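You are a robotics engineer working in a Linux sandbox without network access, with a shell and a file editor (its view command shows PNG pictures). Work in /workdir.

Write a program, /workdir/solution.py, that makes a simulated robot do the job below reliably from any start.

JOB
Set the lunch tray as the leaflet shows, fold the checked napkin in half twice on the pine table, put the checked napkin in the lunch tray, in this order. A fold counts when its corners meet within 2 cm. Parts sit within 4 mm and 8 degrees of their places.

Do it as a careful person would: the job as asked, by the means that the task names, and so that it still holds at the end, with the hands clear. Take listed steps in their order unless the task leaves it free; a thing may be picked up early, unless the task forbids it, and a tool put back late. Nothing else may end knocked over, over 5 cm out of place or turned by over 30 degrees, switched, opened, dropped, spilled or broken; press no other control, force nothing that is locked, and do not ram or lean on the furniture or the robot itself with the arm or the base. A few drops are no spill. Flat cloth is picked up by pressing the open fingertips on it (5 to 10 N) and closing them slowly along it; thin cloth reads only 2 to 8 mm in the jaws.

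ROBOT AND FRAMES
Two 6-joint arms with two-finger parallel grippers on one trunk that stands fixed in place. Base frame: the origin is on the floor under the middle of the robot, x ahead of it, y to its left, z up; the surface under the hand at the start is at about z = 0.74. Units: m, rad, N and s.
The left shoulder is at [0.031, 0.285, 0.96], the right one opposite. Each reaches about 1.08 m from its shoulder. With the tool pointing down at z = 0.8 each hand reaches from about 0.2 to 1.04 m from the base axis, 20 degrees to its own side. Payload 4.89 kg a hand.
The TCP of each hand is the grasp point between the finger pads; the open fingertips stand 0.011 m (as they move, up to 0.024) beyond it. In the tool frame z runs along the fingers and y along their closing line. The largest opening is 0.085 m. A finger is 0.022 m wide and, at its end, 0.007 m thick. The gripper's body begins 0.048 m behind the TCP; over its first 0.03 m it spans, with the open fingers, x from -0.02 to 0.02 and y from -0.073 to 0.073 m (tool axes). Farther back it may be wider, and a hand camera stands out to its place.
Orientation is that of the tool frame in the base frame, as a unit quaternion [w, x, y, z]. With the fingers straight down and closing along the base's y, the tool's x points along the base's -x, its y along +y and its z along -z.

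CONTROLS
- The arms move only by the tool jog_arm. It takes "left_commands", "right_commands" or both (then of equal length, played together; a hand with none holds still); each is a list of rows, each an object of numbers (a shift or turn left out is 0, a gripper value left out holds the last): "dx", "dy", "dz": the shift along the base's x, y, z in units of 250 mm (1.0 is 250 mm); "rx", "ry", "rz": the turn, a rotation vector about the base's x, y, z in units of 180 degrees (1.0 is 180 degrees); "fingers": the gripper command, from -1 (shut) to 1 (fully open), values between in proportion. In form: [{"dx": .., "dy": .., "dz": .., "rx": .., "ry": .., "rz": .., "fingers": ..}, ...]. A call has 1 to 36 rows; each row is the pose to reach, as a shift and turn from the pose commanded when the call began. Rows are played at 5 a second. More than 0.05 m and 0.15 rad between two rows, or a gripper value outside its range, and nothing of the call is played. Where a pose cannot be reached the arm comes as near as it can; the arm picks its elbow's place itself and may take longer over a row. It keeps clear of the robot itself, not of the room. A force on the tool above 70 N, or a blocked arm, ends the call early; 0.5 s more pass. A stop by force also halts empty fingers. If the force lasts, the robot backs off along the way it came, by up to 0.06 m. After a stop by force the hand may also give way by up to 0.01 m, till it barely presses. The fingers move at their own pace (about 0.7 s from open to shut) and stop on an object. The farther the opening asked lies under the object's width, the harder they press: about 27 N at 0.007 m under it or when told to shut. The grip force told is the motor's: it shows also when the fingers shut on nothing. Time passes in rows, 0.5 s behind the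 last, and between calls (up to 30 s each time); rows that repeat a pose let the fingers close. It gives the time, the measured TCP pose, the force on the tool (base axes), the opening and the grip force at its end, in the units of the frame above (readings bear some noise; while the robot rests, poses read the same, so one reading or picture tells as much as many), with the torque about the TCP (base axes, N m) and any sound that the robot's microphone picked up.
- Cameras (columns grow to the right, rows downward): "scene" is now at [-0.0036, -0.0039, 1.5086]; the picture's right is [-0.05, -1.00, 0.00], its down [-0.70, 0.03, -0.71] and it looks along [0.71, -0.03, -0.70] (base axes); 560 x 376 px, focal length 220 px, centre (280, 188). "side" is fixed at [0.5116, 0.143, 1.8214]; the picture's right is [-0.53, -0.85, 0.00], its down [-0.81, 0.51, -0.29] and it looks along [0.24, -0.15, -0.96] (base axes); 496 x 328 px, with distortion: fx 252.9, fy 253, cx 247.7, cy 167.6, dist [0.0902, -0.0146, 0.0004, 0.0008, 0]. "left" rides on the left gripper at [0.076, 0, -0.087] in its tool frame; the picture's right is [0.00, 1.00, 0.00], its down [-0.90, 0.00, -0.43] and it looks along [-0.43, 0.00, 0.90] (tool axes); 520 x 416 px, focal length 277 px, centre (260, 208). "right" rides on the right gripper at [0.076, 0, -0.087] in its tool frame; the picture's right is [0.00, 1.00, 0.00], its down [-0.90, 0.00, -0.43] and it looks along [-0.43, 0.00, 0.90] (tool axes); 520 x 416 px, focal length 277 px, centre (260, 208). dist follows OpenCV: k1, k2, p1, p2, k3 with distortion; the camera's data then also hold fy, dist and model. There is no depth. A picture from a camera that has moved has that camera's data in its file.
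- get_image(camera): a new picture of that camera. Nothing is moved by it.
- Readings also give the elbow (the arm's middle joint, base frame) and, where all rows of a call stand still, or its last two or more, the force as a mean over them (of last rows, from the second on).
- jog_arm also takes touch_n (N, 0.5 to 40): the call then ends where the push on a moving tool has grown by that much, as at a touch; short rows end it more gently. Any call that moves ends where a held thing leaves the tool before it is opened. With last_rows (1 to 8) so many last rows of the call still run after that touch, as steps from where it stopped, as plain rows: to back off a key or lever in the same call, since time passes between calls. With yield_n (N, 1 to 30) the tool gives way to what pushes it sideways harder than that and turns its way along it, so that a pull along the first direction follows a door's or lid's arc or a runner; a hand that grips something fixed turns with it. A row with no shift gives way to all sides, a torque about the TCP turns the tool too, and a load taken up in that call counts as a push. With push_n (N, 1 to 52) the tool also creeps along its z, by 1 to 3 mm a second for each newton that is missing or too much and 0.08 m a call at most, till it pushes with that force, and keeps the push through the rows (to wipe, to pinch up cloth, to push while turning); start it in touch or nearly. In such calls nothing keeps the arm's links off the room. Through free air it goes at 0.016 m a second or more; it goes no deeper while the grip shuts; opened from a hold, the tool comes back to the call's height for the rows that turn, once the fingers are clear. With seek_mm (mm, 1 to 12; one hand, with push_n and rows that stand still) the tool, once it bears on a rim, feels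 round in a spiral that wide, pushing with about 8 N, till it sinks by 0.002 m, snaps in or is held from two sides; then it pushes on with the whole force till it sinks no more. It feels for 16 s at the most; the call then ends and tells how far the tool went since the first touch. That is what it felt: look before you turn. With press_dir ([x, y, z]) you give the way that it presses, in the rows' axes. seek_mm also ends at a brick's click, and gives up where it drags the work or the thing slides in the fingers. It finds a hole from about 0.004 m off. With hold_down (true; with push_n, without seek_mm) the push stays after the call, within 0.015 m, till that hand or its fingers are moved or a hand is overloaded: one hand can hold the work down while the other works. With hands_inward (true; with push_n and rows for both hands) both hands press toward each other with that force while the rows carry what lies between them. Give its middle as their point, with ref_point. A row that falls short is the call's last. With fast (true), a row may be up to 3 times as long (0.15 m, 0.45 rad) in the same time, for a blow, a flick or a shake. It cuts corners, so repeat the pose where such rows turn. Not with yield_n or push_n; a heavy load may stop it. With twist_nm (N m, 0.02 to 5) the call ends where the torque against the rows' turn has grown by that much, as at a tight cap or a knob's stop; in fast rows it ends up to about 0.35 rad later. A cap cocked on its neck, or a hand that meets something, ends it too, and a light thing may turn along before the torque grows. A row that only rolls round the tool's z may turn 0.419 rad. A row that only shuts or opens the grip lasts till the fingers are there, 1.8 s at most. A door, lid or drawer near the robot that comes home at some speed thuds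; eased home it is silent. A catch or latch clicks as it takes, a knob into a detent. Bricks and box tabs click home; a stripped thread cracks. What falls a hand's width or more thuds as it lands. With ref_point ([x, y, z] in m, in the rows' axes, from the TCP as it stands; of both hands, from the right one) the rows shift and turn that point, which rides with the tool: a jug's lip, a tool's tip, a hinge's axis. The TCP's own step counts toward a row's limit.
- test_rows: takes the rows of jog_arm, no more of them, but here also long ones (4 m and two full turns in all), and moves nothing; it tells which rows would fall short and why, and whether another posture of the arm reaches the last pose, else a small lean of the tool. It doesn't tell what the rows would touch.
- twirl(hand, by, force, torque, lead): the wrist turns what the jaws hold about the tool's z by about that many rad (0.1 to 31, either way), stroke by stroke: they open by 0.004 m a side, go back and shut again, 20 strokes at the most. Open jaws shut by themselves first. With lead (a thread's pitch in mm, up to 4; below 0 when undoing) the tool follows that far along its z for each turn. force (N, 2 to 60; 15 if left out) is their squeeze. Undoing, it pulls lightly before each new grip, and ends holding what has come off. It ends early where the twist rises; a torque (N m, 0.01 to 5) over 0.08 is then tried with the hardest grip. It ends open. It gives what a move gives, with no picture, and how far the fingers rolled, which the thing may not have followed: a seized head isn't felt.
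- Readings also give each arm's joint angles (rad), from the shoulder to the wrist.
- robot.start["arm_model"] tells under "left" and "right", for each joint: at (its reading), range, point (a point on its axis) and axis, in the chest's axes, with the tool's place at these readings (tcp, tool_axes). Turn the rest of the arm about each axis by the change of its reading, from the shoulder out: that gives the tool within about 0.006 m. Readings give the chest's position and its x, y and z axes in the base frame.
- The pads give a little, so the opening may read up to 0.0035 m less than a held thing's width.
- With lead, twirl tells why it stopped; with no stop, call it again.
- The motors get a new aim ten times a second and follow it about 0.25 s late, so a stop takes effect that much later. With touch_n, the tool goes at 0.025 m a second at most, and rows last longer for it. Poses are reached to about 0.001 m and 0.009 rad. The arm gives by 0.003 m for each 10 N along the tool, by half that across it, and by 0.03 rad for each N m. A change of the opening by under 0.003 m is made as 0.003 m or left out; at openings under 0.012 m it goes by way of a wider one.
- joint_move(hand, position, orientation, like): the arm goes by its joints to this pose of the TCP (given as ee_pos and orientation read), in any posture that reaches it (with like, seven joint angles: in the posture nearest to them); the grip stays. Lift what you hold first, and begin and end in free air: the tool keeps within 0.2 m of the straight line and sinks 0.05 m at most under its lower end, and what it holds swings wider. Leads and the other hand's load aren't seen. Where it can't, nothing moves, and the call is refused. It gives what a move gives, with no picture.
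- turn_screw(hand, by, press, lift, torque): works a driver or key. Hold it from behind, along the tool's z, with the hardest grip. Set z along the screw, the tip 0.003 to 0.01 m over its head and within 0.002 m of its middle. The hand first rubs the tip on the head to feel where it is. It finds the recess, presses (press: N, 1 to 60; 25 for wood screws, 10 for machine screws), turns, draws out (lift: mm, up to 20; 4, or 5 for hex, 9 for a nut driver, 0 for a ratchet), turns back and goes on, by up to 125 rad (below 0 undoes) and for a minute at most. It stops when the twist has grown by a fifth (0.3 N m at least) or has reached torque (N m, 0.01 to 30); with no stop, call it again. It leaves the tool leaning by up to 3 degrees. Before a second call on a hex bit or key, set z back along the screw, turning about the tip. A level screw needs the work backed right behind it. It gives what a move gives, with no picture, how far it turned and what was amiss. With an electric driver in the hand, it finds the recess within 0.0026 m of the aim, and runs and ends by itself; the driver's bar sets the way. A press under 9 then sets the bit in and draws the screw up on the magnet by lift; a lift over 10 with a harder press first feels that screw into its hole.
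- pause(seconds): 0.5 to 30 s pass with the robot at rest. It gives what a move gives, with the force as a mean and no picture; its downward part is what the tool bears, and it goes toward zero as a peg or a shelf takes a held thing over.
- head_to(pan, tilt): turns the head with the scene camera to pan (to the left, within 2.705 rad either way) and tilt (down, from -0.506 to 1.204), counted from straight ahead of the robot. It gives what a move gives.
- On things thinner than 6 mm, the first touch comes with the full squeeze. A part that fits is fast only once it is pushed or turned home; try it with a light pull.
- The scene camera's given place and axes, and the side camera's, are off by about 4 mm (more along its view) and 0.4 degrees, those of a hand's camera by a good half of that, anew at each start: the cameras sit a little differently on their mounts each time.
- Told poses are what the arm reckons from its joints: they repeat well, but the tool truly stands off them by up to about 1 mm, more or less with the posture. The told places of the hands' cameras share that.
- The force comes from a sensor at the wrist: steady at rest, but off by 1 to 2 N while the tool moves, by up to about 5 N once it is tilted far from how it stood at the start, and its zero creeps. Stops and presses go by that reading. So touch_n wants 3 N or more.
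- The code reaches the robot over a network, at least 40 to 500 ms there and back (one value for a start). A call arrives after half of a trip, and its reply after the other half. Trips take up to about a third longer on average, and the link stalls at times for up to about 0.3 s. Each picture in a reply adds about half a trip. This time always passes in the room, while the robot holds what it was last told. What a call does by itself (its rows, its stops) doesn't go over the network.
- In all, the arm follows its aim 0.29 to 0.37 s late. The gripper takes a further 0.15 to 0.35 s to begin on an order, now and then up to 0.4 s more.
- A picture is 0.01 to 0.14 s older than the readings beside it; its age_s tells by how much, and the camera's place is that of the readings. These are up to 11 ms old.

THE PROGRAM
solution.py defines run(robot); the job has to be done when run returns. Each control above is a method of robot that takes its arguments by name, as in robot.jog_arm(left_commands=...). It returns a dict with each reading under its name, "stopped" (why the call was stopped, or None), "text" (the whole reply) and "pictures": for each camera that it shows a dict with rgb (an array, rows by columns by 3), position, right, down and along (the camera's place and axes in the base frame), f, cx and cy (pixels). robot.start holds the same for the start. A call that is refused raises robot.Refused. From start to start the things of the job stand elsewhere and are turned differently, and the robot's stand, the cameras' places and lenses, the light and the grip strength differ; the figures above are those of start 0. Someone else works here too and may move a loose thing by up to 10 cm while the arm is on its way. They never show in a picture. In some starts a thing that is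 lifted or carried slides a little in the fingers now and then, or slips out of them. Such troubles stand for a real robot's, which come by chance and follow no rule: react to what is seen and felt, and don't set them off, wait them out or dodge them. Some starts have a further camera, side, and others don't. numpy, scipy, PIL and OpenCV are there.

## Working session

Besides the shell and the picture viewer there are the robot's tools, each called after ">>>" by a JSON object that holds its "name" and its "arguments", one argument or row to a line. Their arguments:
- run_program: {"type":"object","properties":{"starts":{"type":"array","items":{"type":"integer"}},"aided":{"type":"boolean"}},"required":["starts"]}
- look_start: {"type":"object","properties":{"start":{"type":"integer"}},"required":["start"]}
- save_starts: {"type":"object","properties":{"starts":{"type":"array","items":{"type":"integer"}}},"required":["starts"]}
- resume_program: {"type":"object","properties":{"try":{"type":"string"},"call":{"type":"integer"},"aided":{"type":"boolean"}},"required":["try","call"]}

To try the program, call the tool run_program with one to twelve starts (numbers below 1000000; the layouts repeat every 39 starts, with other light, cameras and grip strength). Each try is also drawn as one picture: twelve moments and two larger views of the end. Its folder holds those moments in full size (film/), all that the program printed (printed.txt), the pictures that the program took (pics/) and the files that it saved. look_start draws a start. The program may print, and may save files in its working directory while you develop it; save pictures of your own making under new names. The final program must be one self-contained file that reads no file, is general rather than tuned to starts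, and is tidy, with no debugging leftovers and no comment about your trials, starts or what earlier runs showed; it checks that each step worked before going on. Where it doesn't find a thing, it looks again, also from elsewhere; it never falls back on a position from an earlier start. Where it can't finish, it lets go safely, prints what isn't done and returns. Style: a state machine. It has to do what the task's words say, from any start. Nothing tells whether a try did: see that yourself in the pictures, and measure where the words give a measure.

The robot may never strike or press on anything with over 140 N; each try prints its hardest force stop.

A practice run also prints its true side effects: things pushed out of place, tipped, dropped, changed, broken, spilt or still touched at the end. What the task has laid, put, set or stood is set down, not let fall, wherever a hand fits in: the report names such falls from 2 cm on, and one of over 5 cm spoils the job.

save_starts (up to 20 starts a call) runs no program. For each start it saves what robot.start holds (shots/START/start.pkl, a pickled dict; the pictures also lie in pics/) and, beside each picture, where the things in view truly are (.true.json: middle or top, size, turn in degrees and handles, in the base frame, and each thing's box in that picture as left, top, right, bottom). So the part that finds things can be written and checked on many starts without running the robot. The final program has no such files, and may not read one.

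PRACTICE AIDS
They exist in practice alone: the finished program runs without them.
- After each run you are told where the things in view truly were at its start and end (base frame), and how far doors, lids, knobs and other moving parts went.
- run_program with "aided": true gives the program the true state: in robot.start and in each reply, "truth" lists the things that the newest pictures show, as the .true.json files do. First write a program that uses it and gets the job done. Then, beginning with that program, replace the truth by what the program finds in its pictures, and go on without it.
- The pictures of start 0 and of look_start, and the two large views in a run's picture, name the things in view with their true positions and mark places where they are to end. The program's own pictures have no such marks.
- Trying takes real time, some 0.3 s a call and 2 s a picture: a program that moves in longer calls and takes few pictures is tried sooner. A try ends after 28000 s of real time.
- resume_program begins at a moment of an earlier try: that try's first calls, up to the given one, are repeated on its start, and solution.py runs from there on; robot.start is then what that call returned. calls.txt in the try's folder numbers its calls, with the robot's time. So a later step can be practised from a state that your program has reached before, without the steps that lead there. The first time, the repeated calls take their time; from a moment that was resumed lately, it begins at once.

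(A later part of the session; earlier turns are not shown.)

```bash
cd /workdir && cat src/a_head.py src/c_move.py src/f_run.py
```

```text
"""Set the lunch tray, fold the checked napkin twice and put it in the tray.

The right hand stands the six parts in their pockets.  Both hands then fold the
napkin and carry it over.  Everything is found with the hands' cameras.  The job
is a state machine (see `Job`) in which each step is checked before the next.
"""
from collections import Counter
from contextlib import suppress
from dataclasses import dataclass
from enum import Enum, auto

import cv2
import numpy as np
from scipy.optimize import least_squares
from scipy.spatial.transform import Rotation

X, Y, Z = np.eye(3)
HANDS = ("left", "right")
SIDE = {"left": 1, "right": -1}

TABLE = 0.74            # height of the pine table
FULL_GAP = 0.085        # largest opening of a gripper
CAMERA_AT = np.array([0.076, 0.0, -0.087])          # hand camera in the tool frame
CAMERA_AXES = np.array([[0.0, -0.9027, -0.4303], [1.0, 0.0, 0.0], [0.0, -0.4303, 0.9027]])

# The tray in its own frame: x away from the robot, origin under its middle.
TRAY_HALF = np.array([0.1385, 0.1297])
TRAY_FLOOR = 0.006
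TRAY_WALL = 0.024
TRAY_TOP = 0.0277
TRAY_INNER = (0.0688, -0.0777)                      # inner edges of the two pocket blocks
NAPKIN_PLACE = np.array([-0.031, 0.022])            # the middle of the large compartment
NAPKIN_SIDE = 0.322


class Unfinished(Exception):
    """The job cannot go on."""


@dataclass(frozen=True)
class Part:
    """A round part and the pocket that the leaflet gives it."""
    name: str
    radius: float
    height: float
    colour: str
    rim: tuple          # height and radius of the circle that shows best from above
    grip: tuple         # height and width at which it is held
    pocket: tuple       # x, y and radius in the tray's frame
    bands: tuple        # its side, from the foot up: each band's upper end, the radius there and its colour


PARTS = (
    Part("olive jar", 0.0205, 0.052, "red", (0.052, 0.0201), (0.041, 0.041), (0.1041, 0.0942, 0.0215),
         ((0.005, 0.0205, None), (0.04, 0.0205, "green"), (0.052, 0.0205, "red"))),
    Part("tiramisu jar", 0.0235, 0.062, "white", (0.062, 0.0232), (0.043, 0.047), (0.1041, 0.0332, 0.0245),
         ((0.015, 0.0235, "walnut"), (0.027, 0.0235, "pale"), (0.039, 0.0235, "walnut"), (0.062, 0.0235, "pale"))),
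    Part("small glass", 0.026, 0.075, "clear", (0.075, 0.0248), (0.053, 0.051), (0.1041, -0.0308, 0.027),
         ((0.008, 0.0255, None), (0.045, 0.0255, "clear"), (0.075, 0.0255, None))),
    Part("lemonade bottle", 0.024, 0.138, "green", (0.138, 0.013), (0.116, 0.029), (0.1041, -0.0928, 0.025),
         ((0.034, 0.024, "green"), (0.078, 0.024, "pale"), (0.112, 0.013, "green"), (0.138, 0.012, None))),
    Part("salt cellar", 0.015, 0.056, "white", (0.048, 0.0141), (0.041, 0.030), (0.005, -0.1038, 0.0161),
         ((0.025, 0.015, "white"), (0.048, 0.0141, "white"), (0.056, 0.006, None))),
    Part("pepper pot", 0.015, 0.056, "black", (0.048, 0.0141), (0.041, 0.030), (-0.075, -0.1038, 0.0161),
         ((0.025, 0.015, "black"), (0.048, 0.0141, "black"), (0.056, 0.006, None))),
)


# ---------------------------------------------------------------- geometry

def turn(axis, angle):
    return Rotation.from_rotvec(axis * angle).as_matrix()


def heading(angle):
    return np.array([np.cos(angle), np.sin(angle), 0.0])


def at_height(point, height):
    """The point straight over or under `point` at this height above the table."""
    return np.array([point[0], point[1], TABLE + height])


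def circle(count):
    angles = np.arange(count) * 2 * np.pi / count
    return np.column_stack([np.cos(angles), np.sin(angles), np.zeros(count)])


def robust_solve(matrix, values, scale, weights=1.0):
    """Least squares that ignores outliers; gives the solution and the residuals."""
    residual = values
    for width in (4, 4, 2, 2, 1, 1, 1):
        root = np.sqrt(weights) / (1 + (residual / (width * scale)) ** 2)
        solution = np.linalg.lstsq(matrix * root[:, None], values * root, rcond=None)[0]
        residual = values - matrix @ solution
    return solution, residual


# ------------------------------------------------------------------ motion
#
# A pose is (x, y, z, yaw, tilt, lean).  With all angles 0 the fingers point down
# and the hand's camera is on the far side.  Tilt swings the fingers towards the
# camera's side, lean swings them along their closing line.  Yaw stays within one
# turn from the arm's plane, as the wrist does, so poses can be mixed in proportion.

FINGERS_DOWN = np.diag([1.0, -1.0, -1.0])
FINGERTIP = np.array([0, 0, 0.024])     # the tips of nearly shut fingers, in the tool frame


def axes_of(pose):
    return Rotation.from_euler("ZYX", pose[..., 3:] * [1, -1, 1]).as_matrix() @ FINGERS_DOWN


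def pose_with(offset, point, yaw, tilt=0.0, lean=0.0):
    """The pose that brings the tool-frame point `offset` to `point`."""
    pose = np.r_[point, yaw, tilt, lean]
    pose[:3] -= axes_of(pose) @ offset
    return pose


def shifted(pose, shift):
    return np.r_[pose[:3] + shift, pose[3:]]


def wrist_of(hand, pose):
    """The wrist's centre as seen from the shoulder, and the heading of the arm's plane."""
    wrist = pose[:3] - 0.242 * axes_of(pose)[:, 2] - [0.06, 0.42 * SIDE[hand], 0.96]
    aside = np.arcsin(min(1.0, 0.134 / np.hypot(wrist[0], wrist[1])))
    return wrist, np.arctan2(wrist[1], wrist[0]) + SIDE[hand] * aside


def within_turn(hand, pose):
    """The same pose with its yaw within one turn from the arm's plane."""
    plane = wrist_of(hand, pose)[1]
    return np.r_[pose[:3], plane + (pose[3] - plane) % (2 * np.pi), pose[4:]]


def spare_reach(hand, pose):
    """How much stretch the arm has left in this pose; below 0 it is out of reach."""
    wrist, plane = wrist_of(hand, pose)
    axes = axes_of(pose)
    link = np.cross(axes[:, 2], heading(plane + np.pi / 2))
    link /= np.linalg.norm(link)
    joint = wrist - 0.1 * link
    roll = np.arctan2(np.cross(link, axes[:, 0]) @ axes[:, 2], -link @ axes[:, 0])
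    return min(0.8169 - np.hypot(joint @ heading(plane), joint[2]), (3.05 - abs(roll)) * 0.2)


def lifting_reach(pose):
    """The right arm's spare reach in this pose and on lifting a part from it."""
    return min(spare_reach("right", shifted(pose, rise * Z)) for rise in (0, 0.07))


def camera_over(point, height, roll=0.3, tilt=0.45):
    """The right hand's pose with its camera here, rolled so far from the arm's plane."""
    pose = pose_with(CAMERA_AT, at_height(point, height), roll, tilt)
    for _ in range(4):
        pose = pose_with(CAMERA_AT, at_height(point, height), wrist_of("right", pose)[1] + roll, tilt)
    return pose


def sighting(target, height):
    """The right hand's pose that shows this point clear of the fingers, from as near overhead as it reaches."""
    towards = heading(np.arctan2(target[1] + 0.42, target[0] - 0.06))
    for back in np.arange(0.04, 0.6, 0.02):
        pose = camera_over(target[:2] - back * towards[:2], height, 0.3, 0.22 + np.arctan(back / height))
        if spare_reach("right", pose) > 0.02:
            break
    return pose


def within_reach(hand, start, goal):
    """A way between two poses, drawn in towards the arm as far as the turn of the hand asks for."""
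    home = np.array([0.45, 0.2 * SIDE[hand]])
    for share in np.arange(0, 1, 0.05):
        way = [np.r_[pose[:2] + share * (home - pose[:2]), pose[2:]] for pose in (start, goal)]
        if all(spare_reach(hand, pose) > 0.008 for pose in np.linspace(*way, 16)):
            return [start, *way, goal] if share else way
    return [start, goal]


def pair(centre, direction, half, height, lean=0.0, alike=False):
    """Both hands' poses, side by side with their fingertips `half` to either side of `centre`.

    The fingers close along `direction` and lean that way; where an arm's reach asks for it they
    also swing away from its shoulder.  The cameras are on the outer sides, or both on the right if `alike`.
    """
    poses = {}
    for hand in HANDS:
        tip = at_height(centre, height) + SIDE[hand] * half * heading(direction + np.pi / 2)
        sense = 1 if alike or hand == "right" else -1
        yaw = direction + np.pi + sense * np.pi / 2
        away = heading(wrist_of(hand, pose_with(FINGERTIP, tip, yaw, 0, sense * lean))[1] - yaw)
        options = [pose_with(FINGERTIP, tip, yaw, swing * away[0], sense * lean + swing * away[1])
                   for swing in np.arange(0, 0.81, 0.02)]
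        poses[hand] = next((pose for pose in options if spare_reach(hand, pose) > 0.012), options[0])
    return poses


def clearance(poses, gap, obstacles):
    """The least distance from the hand in these poses, taken as balls, to upright (foot, radius, height) things."""
    balls = [(0, 0, -0.09, 0.042), (0, 0, -0.14, 0.045), (*CAMERA_AT, 0.025)]
    for side in (1, -1):
        balls += [(0, side * (gap / 2 + 0.004), 0.012, 0.012), (0, side * (gap / 2 + 0.012), -0.02, 0.015),
                  (0, side * (gap / 4 + 0.032), -0.058, 0.02)]
    balls, poses = np.array(balls), np.array(poses)
    centres = poses[:, None, :3] + balls[:, :3] @ axes_of(poses).transpose(0, 2, 1)
    least = 1.0
    for foot, radius, height in obstacles:
        beside = np.maximum(np.linalg.norm(centres[..., :2] - foot[:2], axis=-1) - radius, 0)
        over = np.maximum(centres[..., 2] - foot[2] - height, 0)
        least = min(least, (np.hypot(beside, over) - balls[:, 3]).min())
    return least


class Arms:
    """Plays paths of poses and keeps the latest readings."""

    def __init__(self, robot):
        self.robot = robot
        self.reading = robot.start
        self.aim = {}
        self.take_bearings()

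    def take_bearings(self):
        """Count the following moves from where the hands stand; they have to be at rest in free air."""
        self.aim = {hand: self.measured(hand) for hand in HANDS}

    def measured(self, hand):
        w, x, y, z = self.reading[hand + "_orientation"]
        yaw, pitch, lean = Rotation.from_matrix(
            Rotation.from_quat([x, y, z, w]).as_matrix() @ FINGERS_DOWN).as_euler("ZYX")
        return within_turn(hand, np.r_[self.reading[hand + "_ee_pos"], yaw, -pitch, lean])

    def gap(self, hand):
        return self.reading[hand + "_finger_gap"]

    def play(self, paths, gaps=None, **options):
        """Play one pose a row for each hand; False if that was stopped or fell short."""
        length = len(next(iter(paths.values())))
        gaps = gaps if isinstance(gaps, list) else [gaps] * length
        for first in range(0, length, 36):
            rows = slice(first, first + 36)
            commands = {hand + "_commands": [self.row(hand, pose, gap) for pose, gap in zip(path[rows], gaps[rows])]
                        for hand, path in paths.items()}
            self.reading = self.robot.jog_arm(**commands, **options)
            arrived = not self.reading["stopped"]
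            for hand, path in paths.items():
                self.aim[hand] = np.array(path[rows][-1])
                miss = np.abs(self.measured(hand) - self.aim[hand])
                short = miss[:3].max() > 0.009 or miss[3:].max() > 0.05
                if short or self.reading["stopped"] or "push_n" in options:
                    self.aim[hand] = self.measured(hand)
                arrived = arrived and ("push_n" in options or not short)
            if any(cause in (self.reading["stopped"] or "") for cause in ("passed its limit", "blocked")):
                raise Unfinished("an arm has run into something")
            if not arrived:
                return False
        return True

    def row(self, hand, pose, gap):
        shift = (pose[:3] - self.aim[hand][:3]) / 0.25
        twist = Rotation.from_matrix(axes_of(pose) @ axes_of(self.aim[hand]).T).as_rotvec() / np.pi
        row = dict(zip(("dx", "dy", "dz", "rx", "ry", "rz"), map(float, np.r_[shift, twist])))
        if gap is not None:
            row["fingers"] = float(np.clip(2 * gap / FULL_GAP - 1, -1, 1))
        return row

    def can_reach(self, hand, poses):
        rows = [self.row(hand, pose, None) for pose in poses]
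        return "would fall short" not in self.robot.test_rows(**{hand + "_commands": rows})["text"]

    def move(self, ways, gap=None, step=0.04, **options):
        """Go through each hand's list of poses together, at most `step` a row, and come to rest."""
        paths = {hand: [self.aim[hand]] for hand in ways}
        for goals in zip(*ways.values()):
            legs = {hand: (paths[hand][-1], goal) for hand, goal in zip(ways, goals)}
            count = max(max(np.linalg.norm((end - start)[:3]) / step, np.abs(end - start)[3:].sum() / 0.14)
                        for start, end in legs.values())
            for hand, (start, end) in legs.items():
                paths[hand] += list(np.linspace(start, end, int(count + 0.999) + 1)[1:])
        return self.play({hand: path[1:] + path[-1:] for hand, path in paths.items()}, gap, **options)

    def nudge(self, hands, shift, gap=None, step=0.04, **options):
        return self.move({hand: [shifted(self.aim[hand], shift)] for hand in hands}, gap, step, **options)

    def fingers(self, hands, gap, rows=3):
        return self.play({hand: [self.aim[hand]] * rows for hand in hands}, gap)

    def together(self, pairs, gap=None, step=0.04, **options):
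        return self.move({hand: [poses[hand] for poses in pairs] for hand in HANDS}, gap, step, **options)


def run(robot):
    job = Job(robot)
    try:
        job.run()
    except (Unfinished, robot.Refused) as trouble:
        print(f"Stopped: {trouble}.  Not done: {'; '.join(job.undone())}.")
        with suppress(Unfinished, robot.Refused):
            job.give_up()
```

```bash
cd /workdir && cat src/d_job.py
```

```text
# --------------------------------------------------------------------- job

class State(Enum):
    SURVEY = auto()
    NEXT_PART = auto()
    FIND_PART = auto()
    RAISE_PART = auto()
    PICK_PART = auto()
    SEAT_PART = auto()
    PUT_BACK = auto()
    CHECK_PART = auto()
    CHECK_TRAY = auto()
    FIND_NAPKIN = auto()
    DRAW_NAPKIN = auto()
    FIRST_FOLD = auto()
    SECOND_FOLD = auto()
    TURN_NAPKIN = auto()
    CARRY_NAPKIN = auto()
    CHECK_NAPKIN = auto()
    DONE = auto()


RIGHT = ("right",)
PAD = np.array([0, 0, 0.012])           # the point between the pads that lies on a held part's axis
LEFT_PARKED = np.array([0.45, 0.52, 1.08, np.pi, 0, 0])
VANTAGES = ((0.62, -0.25), (0.82, -0.42), (0.62, 0.02), (0.8, -0.12), (0.55, -0.5), (0.68, 0.2))
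PINCH_HALF = NAPKIN_SIDE / 2 - 0.013    # half the spacing of the hands on the flat napkin
GRIP_HALF = 0.057                       # on the folded one, with the wrists just clear of each other
APPROACH_HALF = 0.08                    # and while one hand comes up to the other
MIDLINE_SKEW = 0.016                    # the napkin is not cut quite square
OVERHANG = 0.015                        # how far the once folded napkin is laid over the table's edge
LEAN = 0.7                              # the lean of the fingers that take it there


class Job:
    """The state machine: each state is a method that returns the next state."""

    def __init__(self, robot):
        self.robot = robot
        self.arms = Arms(robot)
        self.visits = Counter()
        self.pine = {}                  # the table's colour in each hand's camera
        self.mount = {hand: np.zeros(6) for hand in HANDS}      # and that camera's error on its mount
        self.edge = None                # x of the table's near edge
        self.tray = None
        self.feet = {}                  # where each part was last seen standing
        self.seated = []
        self.tray_checked = False
        self.part = None                # the part in work
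        self.fallen = None              # where it lies and the heading of its top, if it has fallen over
        self.pick_pose = None           # where it was picked up, while it is held
        self.foot_in_view = None        # and where its foot then lay in the camera's frame
        self.seat_pose = None
        self.sheet = None               # the napkin as last seen
        self.seen_twice = False         # whether the look before showed it in the same place
        self.expected = None            # where to look for it next
        self.folds = 0
        self.napkin_turned = self.napkin_placed = False

    def run(self):
        state = State.SURVEY
        while state is not State.DONE:
            self.visits[state, self.part] += 1
            if self.visits[state, self.part] > 12:
                raise Unfinished(f"the step {state.name} keeps failing")
            state = getattr(self, state.name.lower())()

    def undone(self):
        steps = [f"stand the {part.name} in its pocket" for part in self.empty_pockets()]
        steps += ["fold the napkin twice"] * (self.folds != 2)
        return steps + ["put the napkin in the tray"] * (not self.napkin_placed)

    def give_up(self):
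        """Set down whatever the hands hold and lift them clear."""
        if self.pick_pose is not None:
            self.put_back()
        hands = [hand for hand in HANDS if self.arms.reading[hand + "_grip_force"] > 3]
        if hands:
            inward = self.edge + 0.12 - np.mean([self.arms.aim[hand][0] for hand in hands])
            if inward > 0:
                self.arms.nudge(hands, inward * X + 0.05 * Z, step=0.015)
            drop = min(self.arms.aim[hand][2] for hand in hands) - TABLE - 0.035
            self.arms.nudge(hands, -max(drop, 0) * Z, step=0.005, touch_n=5)
            self.arms.fingers(hands, max(map(self.arms.gap, hands)) + 0.02)
        for hand in HANDS:
            self.arms.nudge((hand,), max(TABLE + 0.22 - self.arms.aim[hand][2], 0) * Z, step=0.02)

    # ---- looking

    def look(self, hand="right"):
        picture = self.robot.get_image(camera=hand)["pictures"][hand]
        if hand not in self.pine:
            self.pine[hand] = pine_colour(picture)
        return View(picture, self.arms.gap(hand), self.pine[hand], self.mount[hand])

    def look_from(self, pose):
        self.travel(pose, FULL_GAP)
        return self.look()

    def travel(self, goal, gap=None, hand="right", height=0.185):
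        """Take a hand to a pose, above all that stands on the table."""
        start = self.arms.aim[hand]
        way = self.skirting_leaflet(*(shifted(pose, max(TABLE + height - pose[2], 0) * Z) for pose in (start, goal)))
        middle = len(way) // 2
        way[middle - 1:middle + 1] = within_reach(hand, *way[middle - 1:middle + 1])
        arrived = self.arms.move({hand: [pose for pose in way if spare_reach(hand, pose) > 0.003] + [goal]}, gap)
        if not self.arms.reading["stopped"] and np.abs(self.arms.aim[hand] - goal).max() > 0.1:
            raise Unfinished(f"the {hand} arm cannot follow its way")
        return arrived

    def skirting_leaflet(self, start, goal):
        """A way between two poses that keeps out of the room behind the tray."""
        way = [start, goal]
        if self.tray is not None and max(start[1], goal[1]) > self.tray.centre[1] - TRAY_HALF[1]:
            way[1:1] = [shifted(pose, min(self.tray.centre[0] + 0.105 - pose[0], 0) * X) for pose in way]
        return way

    def empty_pockets(self):
        return [part for part in PARTS if part not in self.seated]

    def obstacles(self):
        """All the parts but the one in work, as (foot, radius, height)."""
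        return [(foot, part.radius, part.height) for part, foot in self.feet.items() if part != self.part]

    def find_tray(self, poses):
        """Look for the tray from these poses, then from one vantage after another; gives the view."""
        for pose in poses + [camera_over(point, 0.5) for point in VANTAGES]:
            view = self.look_from(pose)
            tray = search_tray(view, self.empty_pockets())
            if tray is not None:
                self.tray = tray
                self.feet.update({part: tray.point(part.pocket, TRAY_FLOOR) for part in self.seated})
                return view
        raise Unfinished("the lunch tray was not found")

    def update_tray(self):
        return self.find_tray([sighting(self.tray.point((0.03, 0)), 0.42)])

    def vacant(self, views, grid):
        """The cells of the grid that lie on the table or the tray, apart from the seated parts."""
        allowed = table_region(views, grid)
        for part in self.seated:
            allowed &= np.linalg.norm(grid.xy - self.feet[part][:2], axis=2) > part.radius + 0.01
        return allowed

    def locate_parts(self, views, parts):
        """Note where these parts stand, on the table or in the tray; gives those that do not show."""
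        grid = Grid((0.4, -0.72), (1.2, 0.45), 0.002)
        allowed = self.vacant(views, grid)
        for part in parts:
            self.feet.pop(part, None)
            foot = search_part(views, part, grid, self.tray, allowed)
            if foot is not None:
                self.feet[part] = foot
        return [part for part in parts if part not in self.feet]

    # ---- setting the tray

    def survey(self):
        """Find the tray, calibrate the camera on it, and find the table's edge and the parts."""
        self.arms.move({"left": [LEFT_PARKED]}, FULL_GAP)
        views = [self.find_tray([camera_over((0.52, -0.25), 0.5, np.pi, 0)])]
        for offset, height, roll, tilt in (((-0.2, -0.04), 0.34, np.pi, 0), ((-0.08, -0.1), 0.36, 1.5, 0.45),
                                           ((-0.16, -0.04), 0.42, 0.25, 0.45), ((-0.02, -0.2), 0.42, 0.25, 0.45)):
            views.append(self.look_from(camera_over(self.tray.point(offset), height, roll, tilt)))
        self.mount["right"], self.tray = calibrate(views, self.tray)
        self.edge, missing = near_edge(views), self.locate_parts(views, PARTS)
        for point in VANTAGES:
            if missing or self.edge is None:
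                views.append(self.look_from(camera_over(point, 0.42)))
                self.edge, missing = self.edge or near_edge(views), self.locate_parts(views, missing)
        if self.edge is None:
            raise Unfinished("the table's edge was not found")
        return State.NEXT_PART

    def next_part(self):
        self.part = next(iter(self.empty_pockets()), None)
        if self.part is not None:
            return State.PICK_PART if self.part in self.feet else State.FIND_PART
        if not self.tray_checked:
            return State.CHECK_TRAY
        return State.DONE if self.napkin_placed else State.FIND_NAPKIN

    def find_part(self):
        """Look for the part in work, upright or fallen, from one vantage after another."""
        def fallen_near(point, reach, view):
            grid = Grid.around(point, reach, 0.002)
            return search_fallen(view, self.part, grid, self.tray, self.vacant([view], grid))

        last = self.feet.get(self.part, self.arms.aim["right"])
        views = []
        for point in (last[:2] - [0.06, 0], *VANTAGES):
            views.append(self.look_from(camera_over(point, 0.4)))
            self.fallen = fallen_near(point, 0.22, views[-1])
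            if self.fallen:
                place, direction = self.fallen
                self.fallen = fallen_near(place, 0.1, self.look_from(sighting(place - 0.07 * heading(direction), 0.3)))
            if self.fallen:
                return State.RAISE_PART
            if not self.locate_parts(views, [self.part]):
                return State.PICK_PART
        raise Unfinished(f"the {self.part.name} was not found")

    def rating(self, pose, gap, room=0.02):
        """How good a pose is for holding a part: within reach, and with up to `room` round the hand."""
        return min(clearance([pose], gap, self.obstacles()), room) + 10 * min(lifting_reach(pose) - 0.01, 0)

    def standing_pose(self, hold, tilt, gap):
        """The pose that stands a part, held at this height, on the roomiest spot along the table's edge.

        The hand lies nearly level: its wrist has to be beyond the edge and its fingers turned away from the forearm.
        """
        poses = [pose_with(PAD, at_height((self.edge + 0.06, y), hold), yaw, tilt)
                 for y in self.tray.centre[1] + np.arange(-0.3, 0.11, 0.025) for yaw in np.arange(0, 0.76, 0.25)]
        for pose in sorted(poses, key=lambda pose: -min(self.rating(pose, 0, 0.06), self.rating(pose, gap, 0.06))):
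            if (pose[3] > wrist_of("right", pose)[1] + 0.3
                    and self.arms.can_reach("right", [shifted(pose, rise * Z) for rise in (0.18, -0.025)])):
                return pose
        raise Unfinished(f"there is no spot to stand the {self.part.name} on")

    def raise_part(self):
        """Grip the fallen part across its side, turn it upright and stand it on the table."""
        part, (place, direction) = self.part, self.fallen
        print(f"The {part.name} has fallen over; standing it up.")
        hold, width, tilt = min(part.height / 2, 0.05), 2 * part.radius, -0.42
        point = place + (hold - part.height / 2) * heading(direction) + max(part.radius, 0.019) * Z
        grasps = [within_turn("right", pose_with(PAD, point, direction + skew, tilt))
                  for skew in (0, 0.06, -0.06, 0.12, -0.12)]
        grasp = max(grasps, key=lambda pose: min(spare_reach("right", pose), 0.004))
        stand = self.standing_pose(hold, tilt + np.pi / 2, width + 0.02)
        self.travel(shifted(grasp, 0.05 * Z), width + 0.02)
        if self.arms.move({"right": [grasp]}, step=0.008, touch_n=6):
            self.arms.fingers(RIGHT, 0.0)
        if self.holds(width):
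            self.travel(shifted(stand, 0.015 * Z), height=0.21)
        if not self.holds(width):
            self.arms.fingers(RIGHT, width + 0.02)
            return self.lost_part()
        self.lower_part(0.028)
        self.release_part()
        self.feet[part] = at_height(stand[:3] + axes_of(stand) @ PAD, 0)
        return State.PICK_PART

    def hold_pose(self, foot, tilt, gap):
        """The pose that holds the upright part at this place with most room round the hand."""
        plane = wrist_of("right", camera_over(foot, 0.15))[1]
        poses = [pose_with(PAD, foot + self.part.grip[0] * Z, plane + roll, tilt) for roll in np.arange(0.2, 2.8, 0.1)]
        return max(poses, key=lambda pose: self.rating(pose, gap) - 0.003 * pose[3])

    def pick_part(self):
        """Hover over the part, look, go down round it, look again and grip."""
        part, foot = self.part, self.feet[self.part]
        opening = 2 * part.radius + 0.022 if part.colour != "green" else part.grip[1] + 0.024
        for tilt in (0.45, 0.55, 0.65, 0.75):
            grasp = self.hold_pose(foot, tilt, opening)
            self.seat_pose = self.hold_pose(self.tray.point(part.pocket, TRAY_FLOOR), tilt, part.grip[1] + 0.009)
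            if min(lifting_reach(grasp), lifting_reach(self.seat_pose)) > 0.008:
                break
        drop = (part.height - part.grip[0] + 0.028) * Z
        self.travel(shifted(grasp, drop), opening)
        view = self.look()
        seen = sighted_foot(view, part, foot)
        if seen is None:
            seen = search_part([view], part, Grid.around(foot, 0.13, 0.0015), self.tray)
            self.feet[part] = foot if seen is None else seen
            return State.FIND_PART if seen is None else State.PICK_PART
        self.feet[part] = seen
        if np.linalg.norm(seen - self.tray.point(part.pocket, TRAY_FLOOR)) < 0.004:
            self.seated.append(part)
            return State.NEXT_PART
        grasp = shifted(grasp, seen - foot)
        arrived = self.arms.move({"right": [shifted(grasp, drop - 0.005 * Z), grasp]}, step=0.008, touch_n=6)
        view = self.look()
        seen = sighted_foot(view, part, seen)
        if not arrived or seen is None:
            self.arms.nudge(RIGHT, 0.08 * Z, step=0.02)
            return State.FIND_PART
        self.arms.fingers(RIGHT, 0.0)
        if not self.holds_part():
            self.arms.fingers(RIGHT, opening)
            return State.FIND_PART
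        self.pick_pose, self.foot_in_view = grasp, (seen - view.origin) @ view.axes
        return State.SEAT_PART

    def holds(self, width):
        return abs(self.arms.gap("right") - width) < 0.005

    def holds_part(self):
        return self.holds(self.part.grip[1])

    def held_foot(self, view):
        """Where the held part's foot is: as gripped, and centred by the fingers."""
        expected = view.origin + view.axes @ self.foot_in_view
        foot, _, agreeing = measure_part(view, self.part, expected)
        across = view.axes[:, 0]
        return expected + across * ((foot - expected) @ across if agreeing > 0.25 else 0)

    def carry(self, goal):
        """Take the held part to a pose, low over the table, and round rather than over what is in the way."""
        start, obstacles = self.arms.aim["right"], self.obstacles()
        known = np.array([start[:2], goal[:2]] + [foot[:2] for foot, _, _ in obstacles])
        turnings = Grid(known.min(axis=0), known.max(axis=0) + 0.001, 0.04).xy.reshape(-1, 2)
        turnings = sorted([start[:2], *turnings], key=lambda xy: np.linalg.norm(known[:2] - xy, axis=1).sum())

        def ways(height):
            level = TABLE + height + self.part.grip[0] + 0.011
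            first, last = (np.r_[pose[:2], level, pose[3:]] for pose in (start, goal))
            for turning in turnings:
                for turned in (0.5, 0, 1):
                    middle = np.r_[turning, (first + turned * (last - first))[2:]]
                    yield self.skirting_leaflet(first, middle) + self.skirting_leaflet(middle, last)[1:]

        def free(way, height):
            poses = np.vstack([np.linspace(a, b, int(np.abs((b - a) * [1, 1, 1, 0.1, 0.1, 0.1]).max() / 0.012) + 2)
                               for a, b in zip(way, way[1:])])
            return (all(foot[2] + tall + 0.012 < TABLE + height
                        or np.linalg.norm(poses[:, :2] - foot[:2], axis=1).min() > radius + self.part.radius + 0.015
                        for foot, radius, tall in obstacles)
                    and clearance(poses, self.part.grip[1], obstacles) > 0.012
                    and min(spare_reach("right", pose) for pose in poses[::3]) > 0.002)

        way = next((way for height in (0.043, 0.075, 0.095, 0.16) for way in ways(height) if free(way, height)),
                   next(ways(0.16)))
        return self.arms.move({"right": way}, step=0.025)

    def lower_part(self, depth):
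        """Lower the held part till it bears on something."""
        self.arms.nudge(RIGHT, -depth * Z, step=0.0017, touch_n=4)

    def release_part(self):
        self.pick_pose = None
        self.arms.fingers(RIGHT, self.arms.gap("right") + 0.009)
        self.arms.nudge(RIGHT, (self.part.height - self.part.grip[0] + 0.03) * Z, step=0.015)

    def seat_part(self):
        """Carry the part to just before its pocket, sight both, and lower it in."""
        part = self.part
        self.carry(shifted(self.seat_pose, -0.055 * heading(self.seat_pose[3])))
        if not self.holds_part():
            return self.lost_part()
        view = self.look()
        foot = self.held_foot(view)
        for other, place in {**self.feet, part: foot}.items():
            view.hide(other, place)
        tray, agreeing = self.tray.fitted(view, self.empty_pockets())
        if agreeing < 0.6:
            return State.PUT_BACK
        self.tray = tray
        mouth = tray.point(part.pocket, TRAY_TOP)
        shift = mouth + 0.014 * Z - foot
        self.arms.move({"right": [shifted(self.arms.aim["right"], shift * [1, 1, k]) for k in (0, 1)]}, step=0.025)
        if not self.holds_part():
            return self.lost_part()
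        level = shifted(self.arms.aim["right"], mouth - self.held_foot(self.look()))
        rise = 0.011
        for offset in np.vstack([np.zeros(3), 0.0015 * circle(6), 0.003 * circle(12)]):
            self.arms.move({"right": [shifted(level, offset + rise * Z)]}, step=0.003)
            self.lower_part(rise + 0.027)
            rise = self.arms.aim["right"][2] - level[2] + 0.004
            if not self.holds_part():
                return self.lost_part()
            if rise < -0.002:
                self.release_part()
                return State.CHECK_PART
            self.arms.nudge(RIGHT, 0.004 * Z)
        return State.PUT_BACK

    def lost_part(self):
        """The part has slipped out: look for it where the hand is."""
        print(f"The {self.part.name} is not in the hand; looking for it.")
        self.pick_pose, self.feet[self.part] = None, at_height(self.arms.aim["right"], 0)
        self.arms.nudge(RIGHT, 0.05 * Z, step=0.015)
        return State.FIND_PART

    def put_back(self):
        """Stand the part where it was picked up and look for the tray anew."""
        self.carry(self.pick_pose)
        self.arms.move({"right": [shifted(self.pick_pose, 0.015 * Z)]}, step=0.015)
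        if not self.holds_part():
            return self.lost_part()
        self.lower_part(0.022)
        self.release_part()
        self.update_tray()
        return State.PICK_PART

    def in_pocket(self, view, part, within):
        place = self.tray.point(part.pocket, TRAY_FLOOR)
        foot, swell, agreeing = measure_part(view, part, place)
        return agreeing > 0.35 and np.linalg.norm(foot - place) < within and abs(swell) < 0.09 * part.rim[1]

    def check_part(self):
        """See that the part stands on the floor of its pocket."""
        self.feet[self.part] = self.tray.point(self.part.pocket, TRAY_FLOOR)
        if not self.in_pocket(self.look(), self.part, 0.0035):
            return State.FIND_PART
        self.seated.append(self.part)
        return State.NEXT_PART

    def check_tray(self):
        """See that all the parts are still in their pockets."""
        view = self.update_tray()
        self.seated = [part for part in PARTS if self.in_pocket(view, part, 0.006)]
        self.tray_checked = True
        return State.NEXT_PART
```

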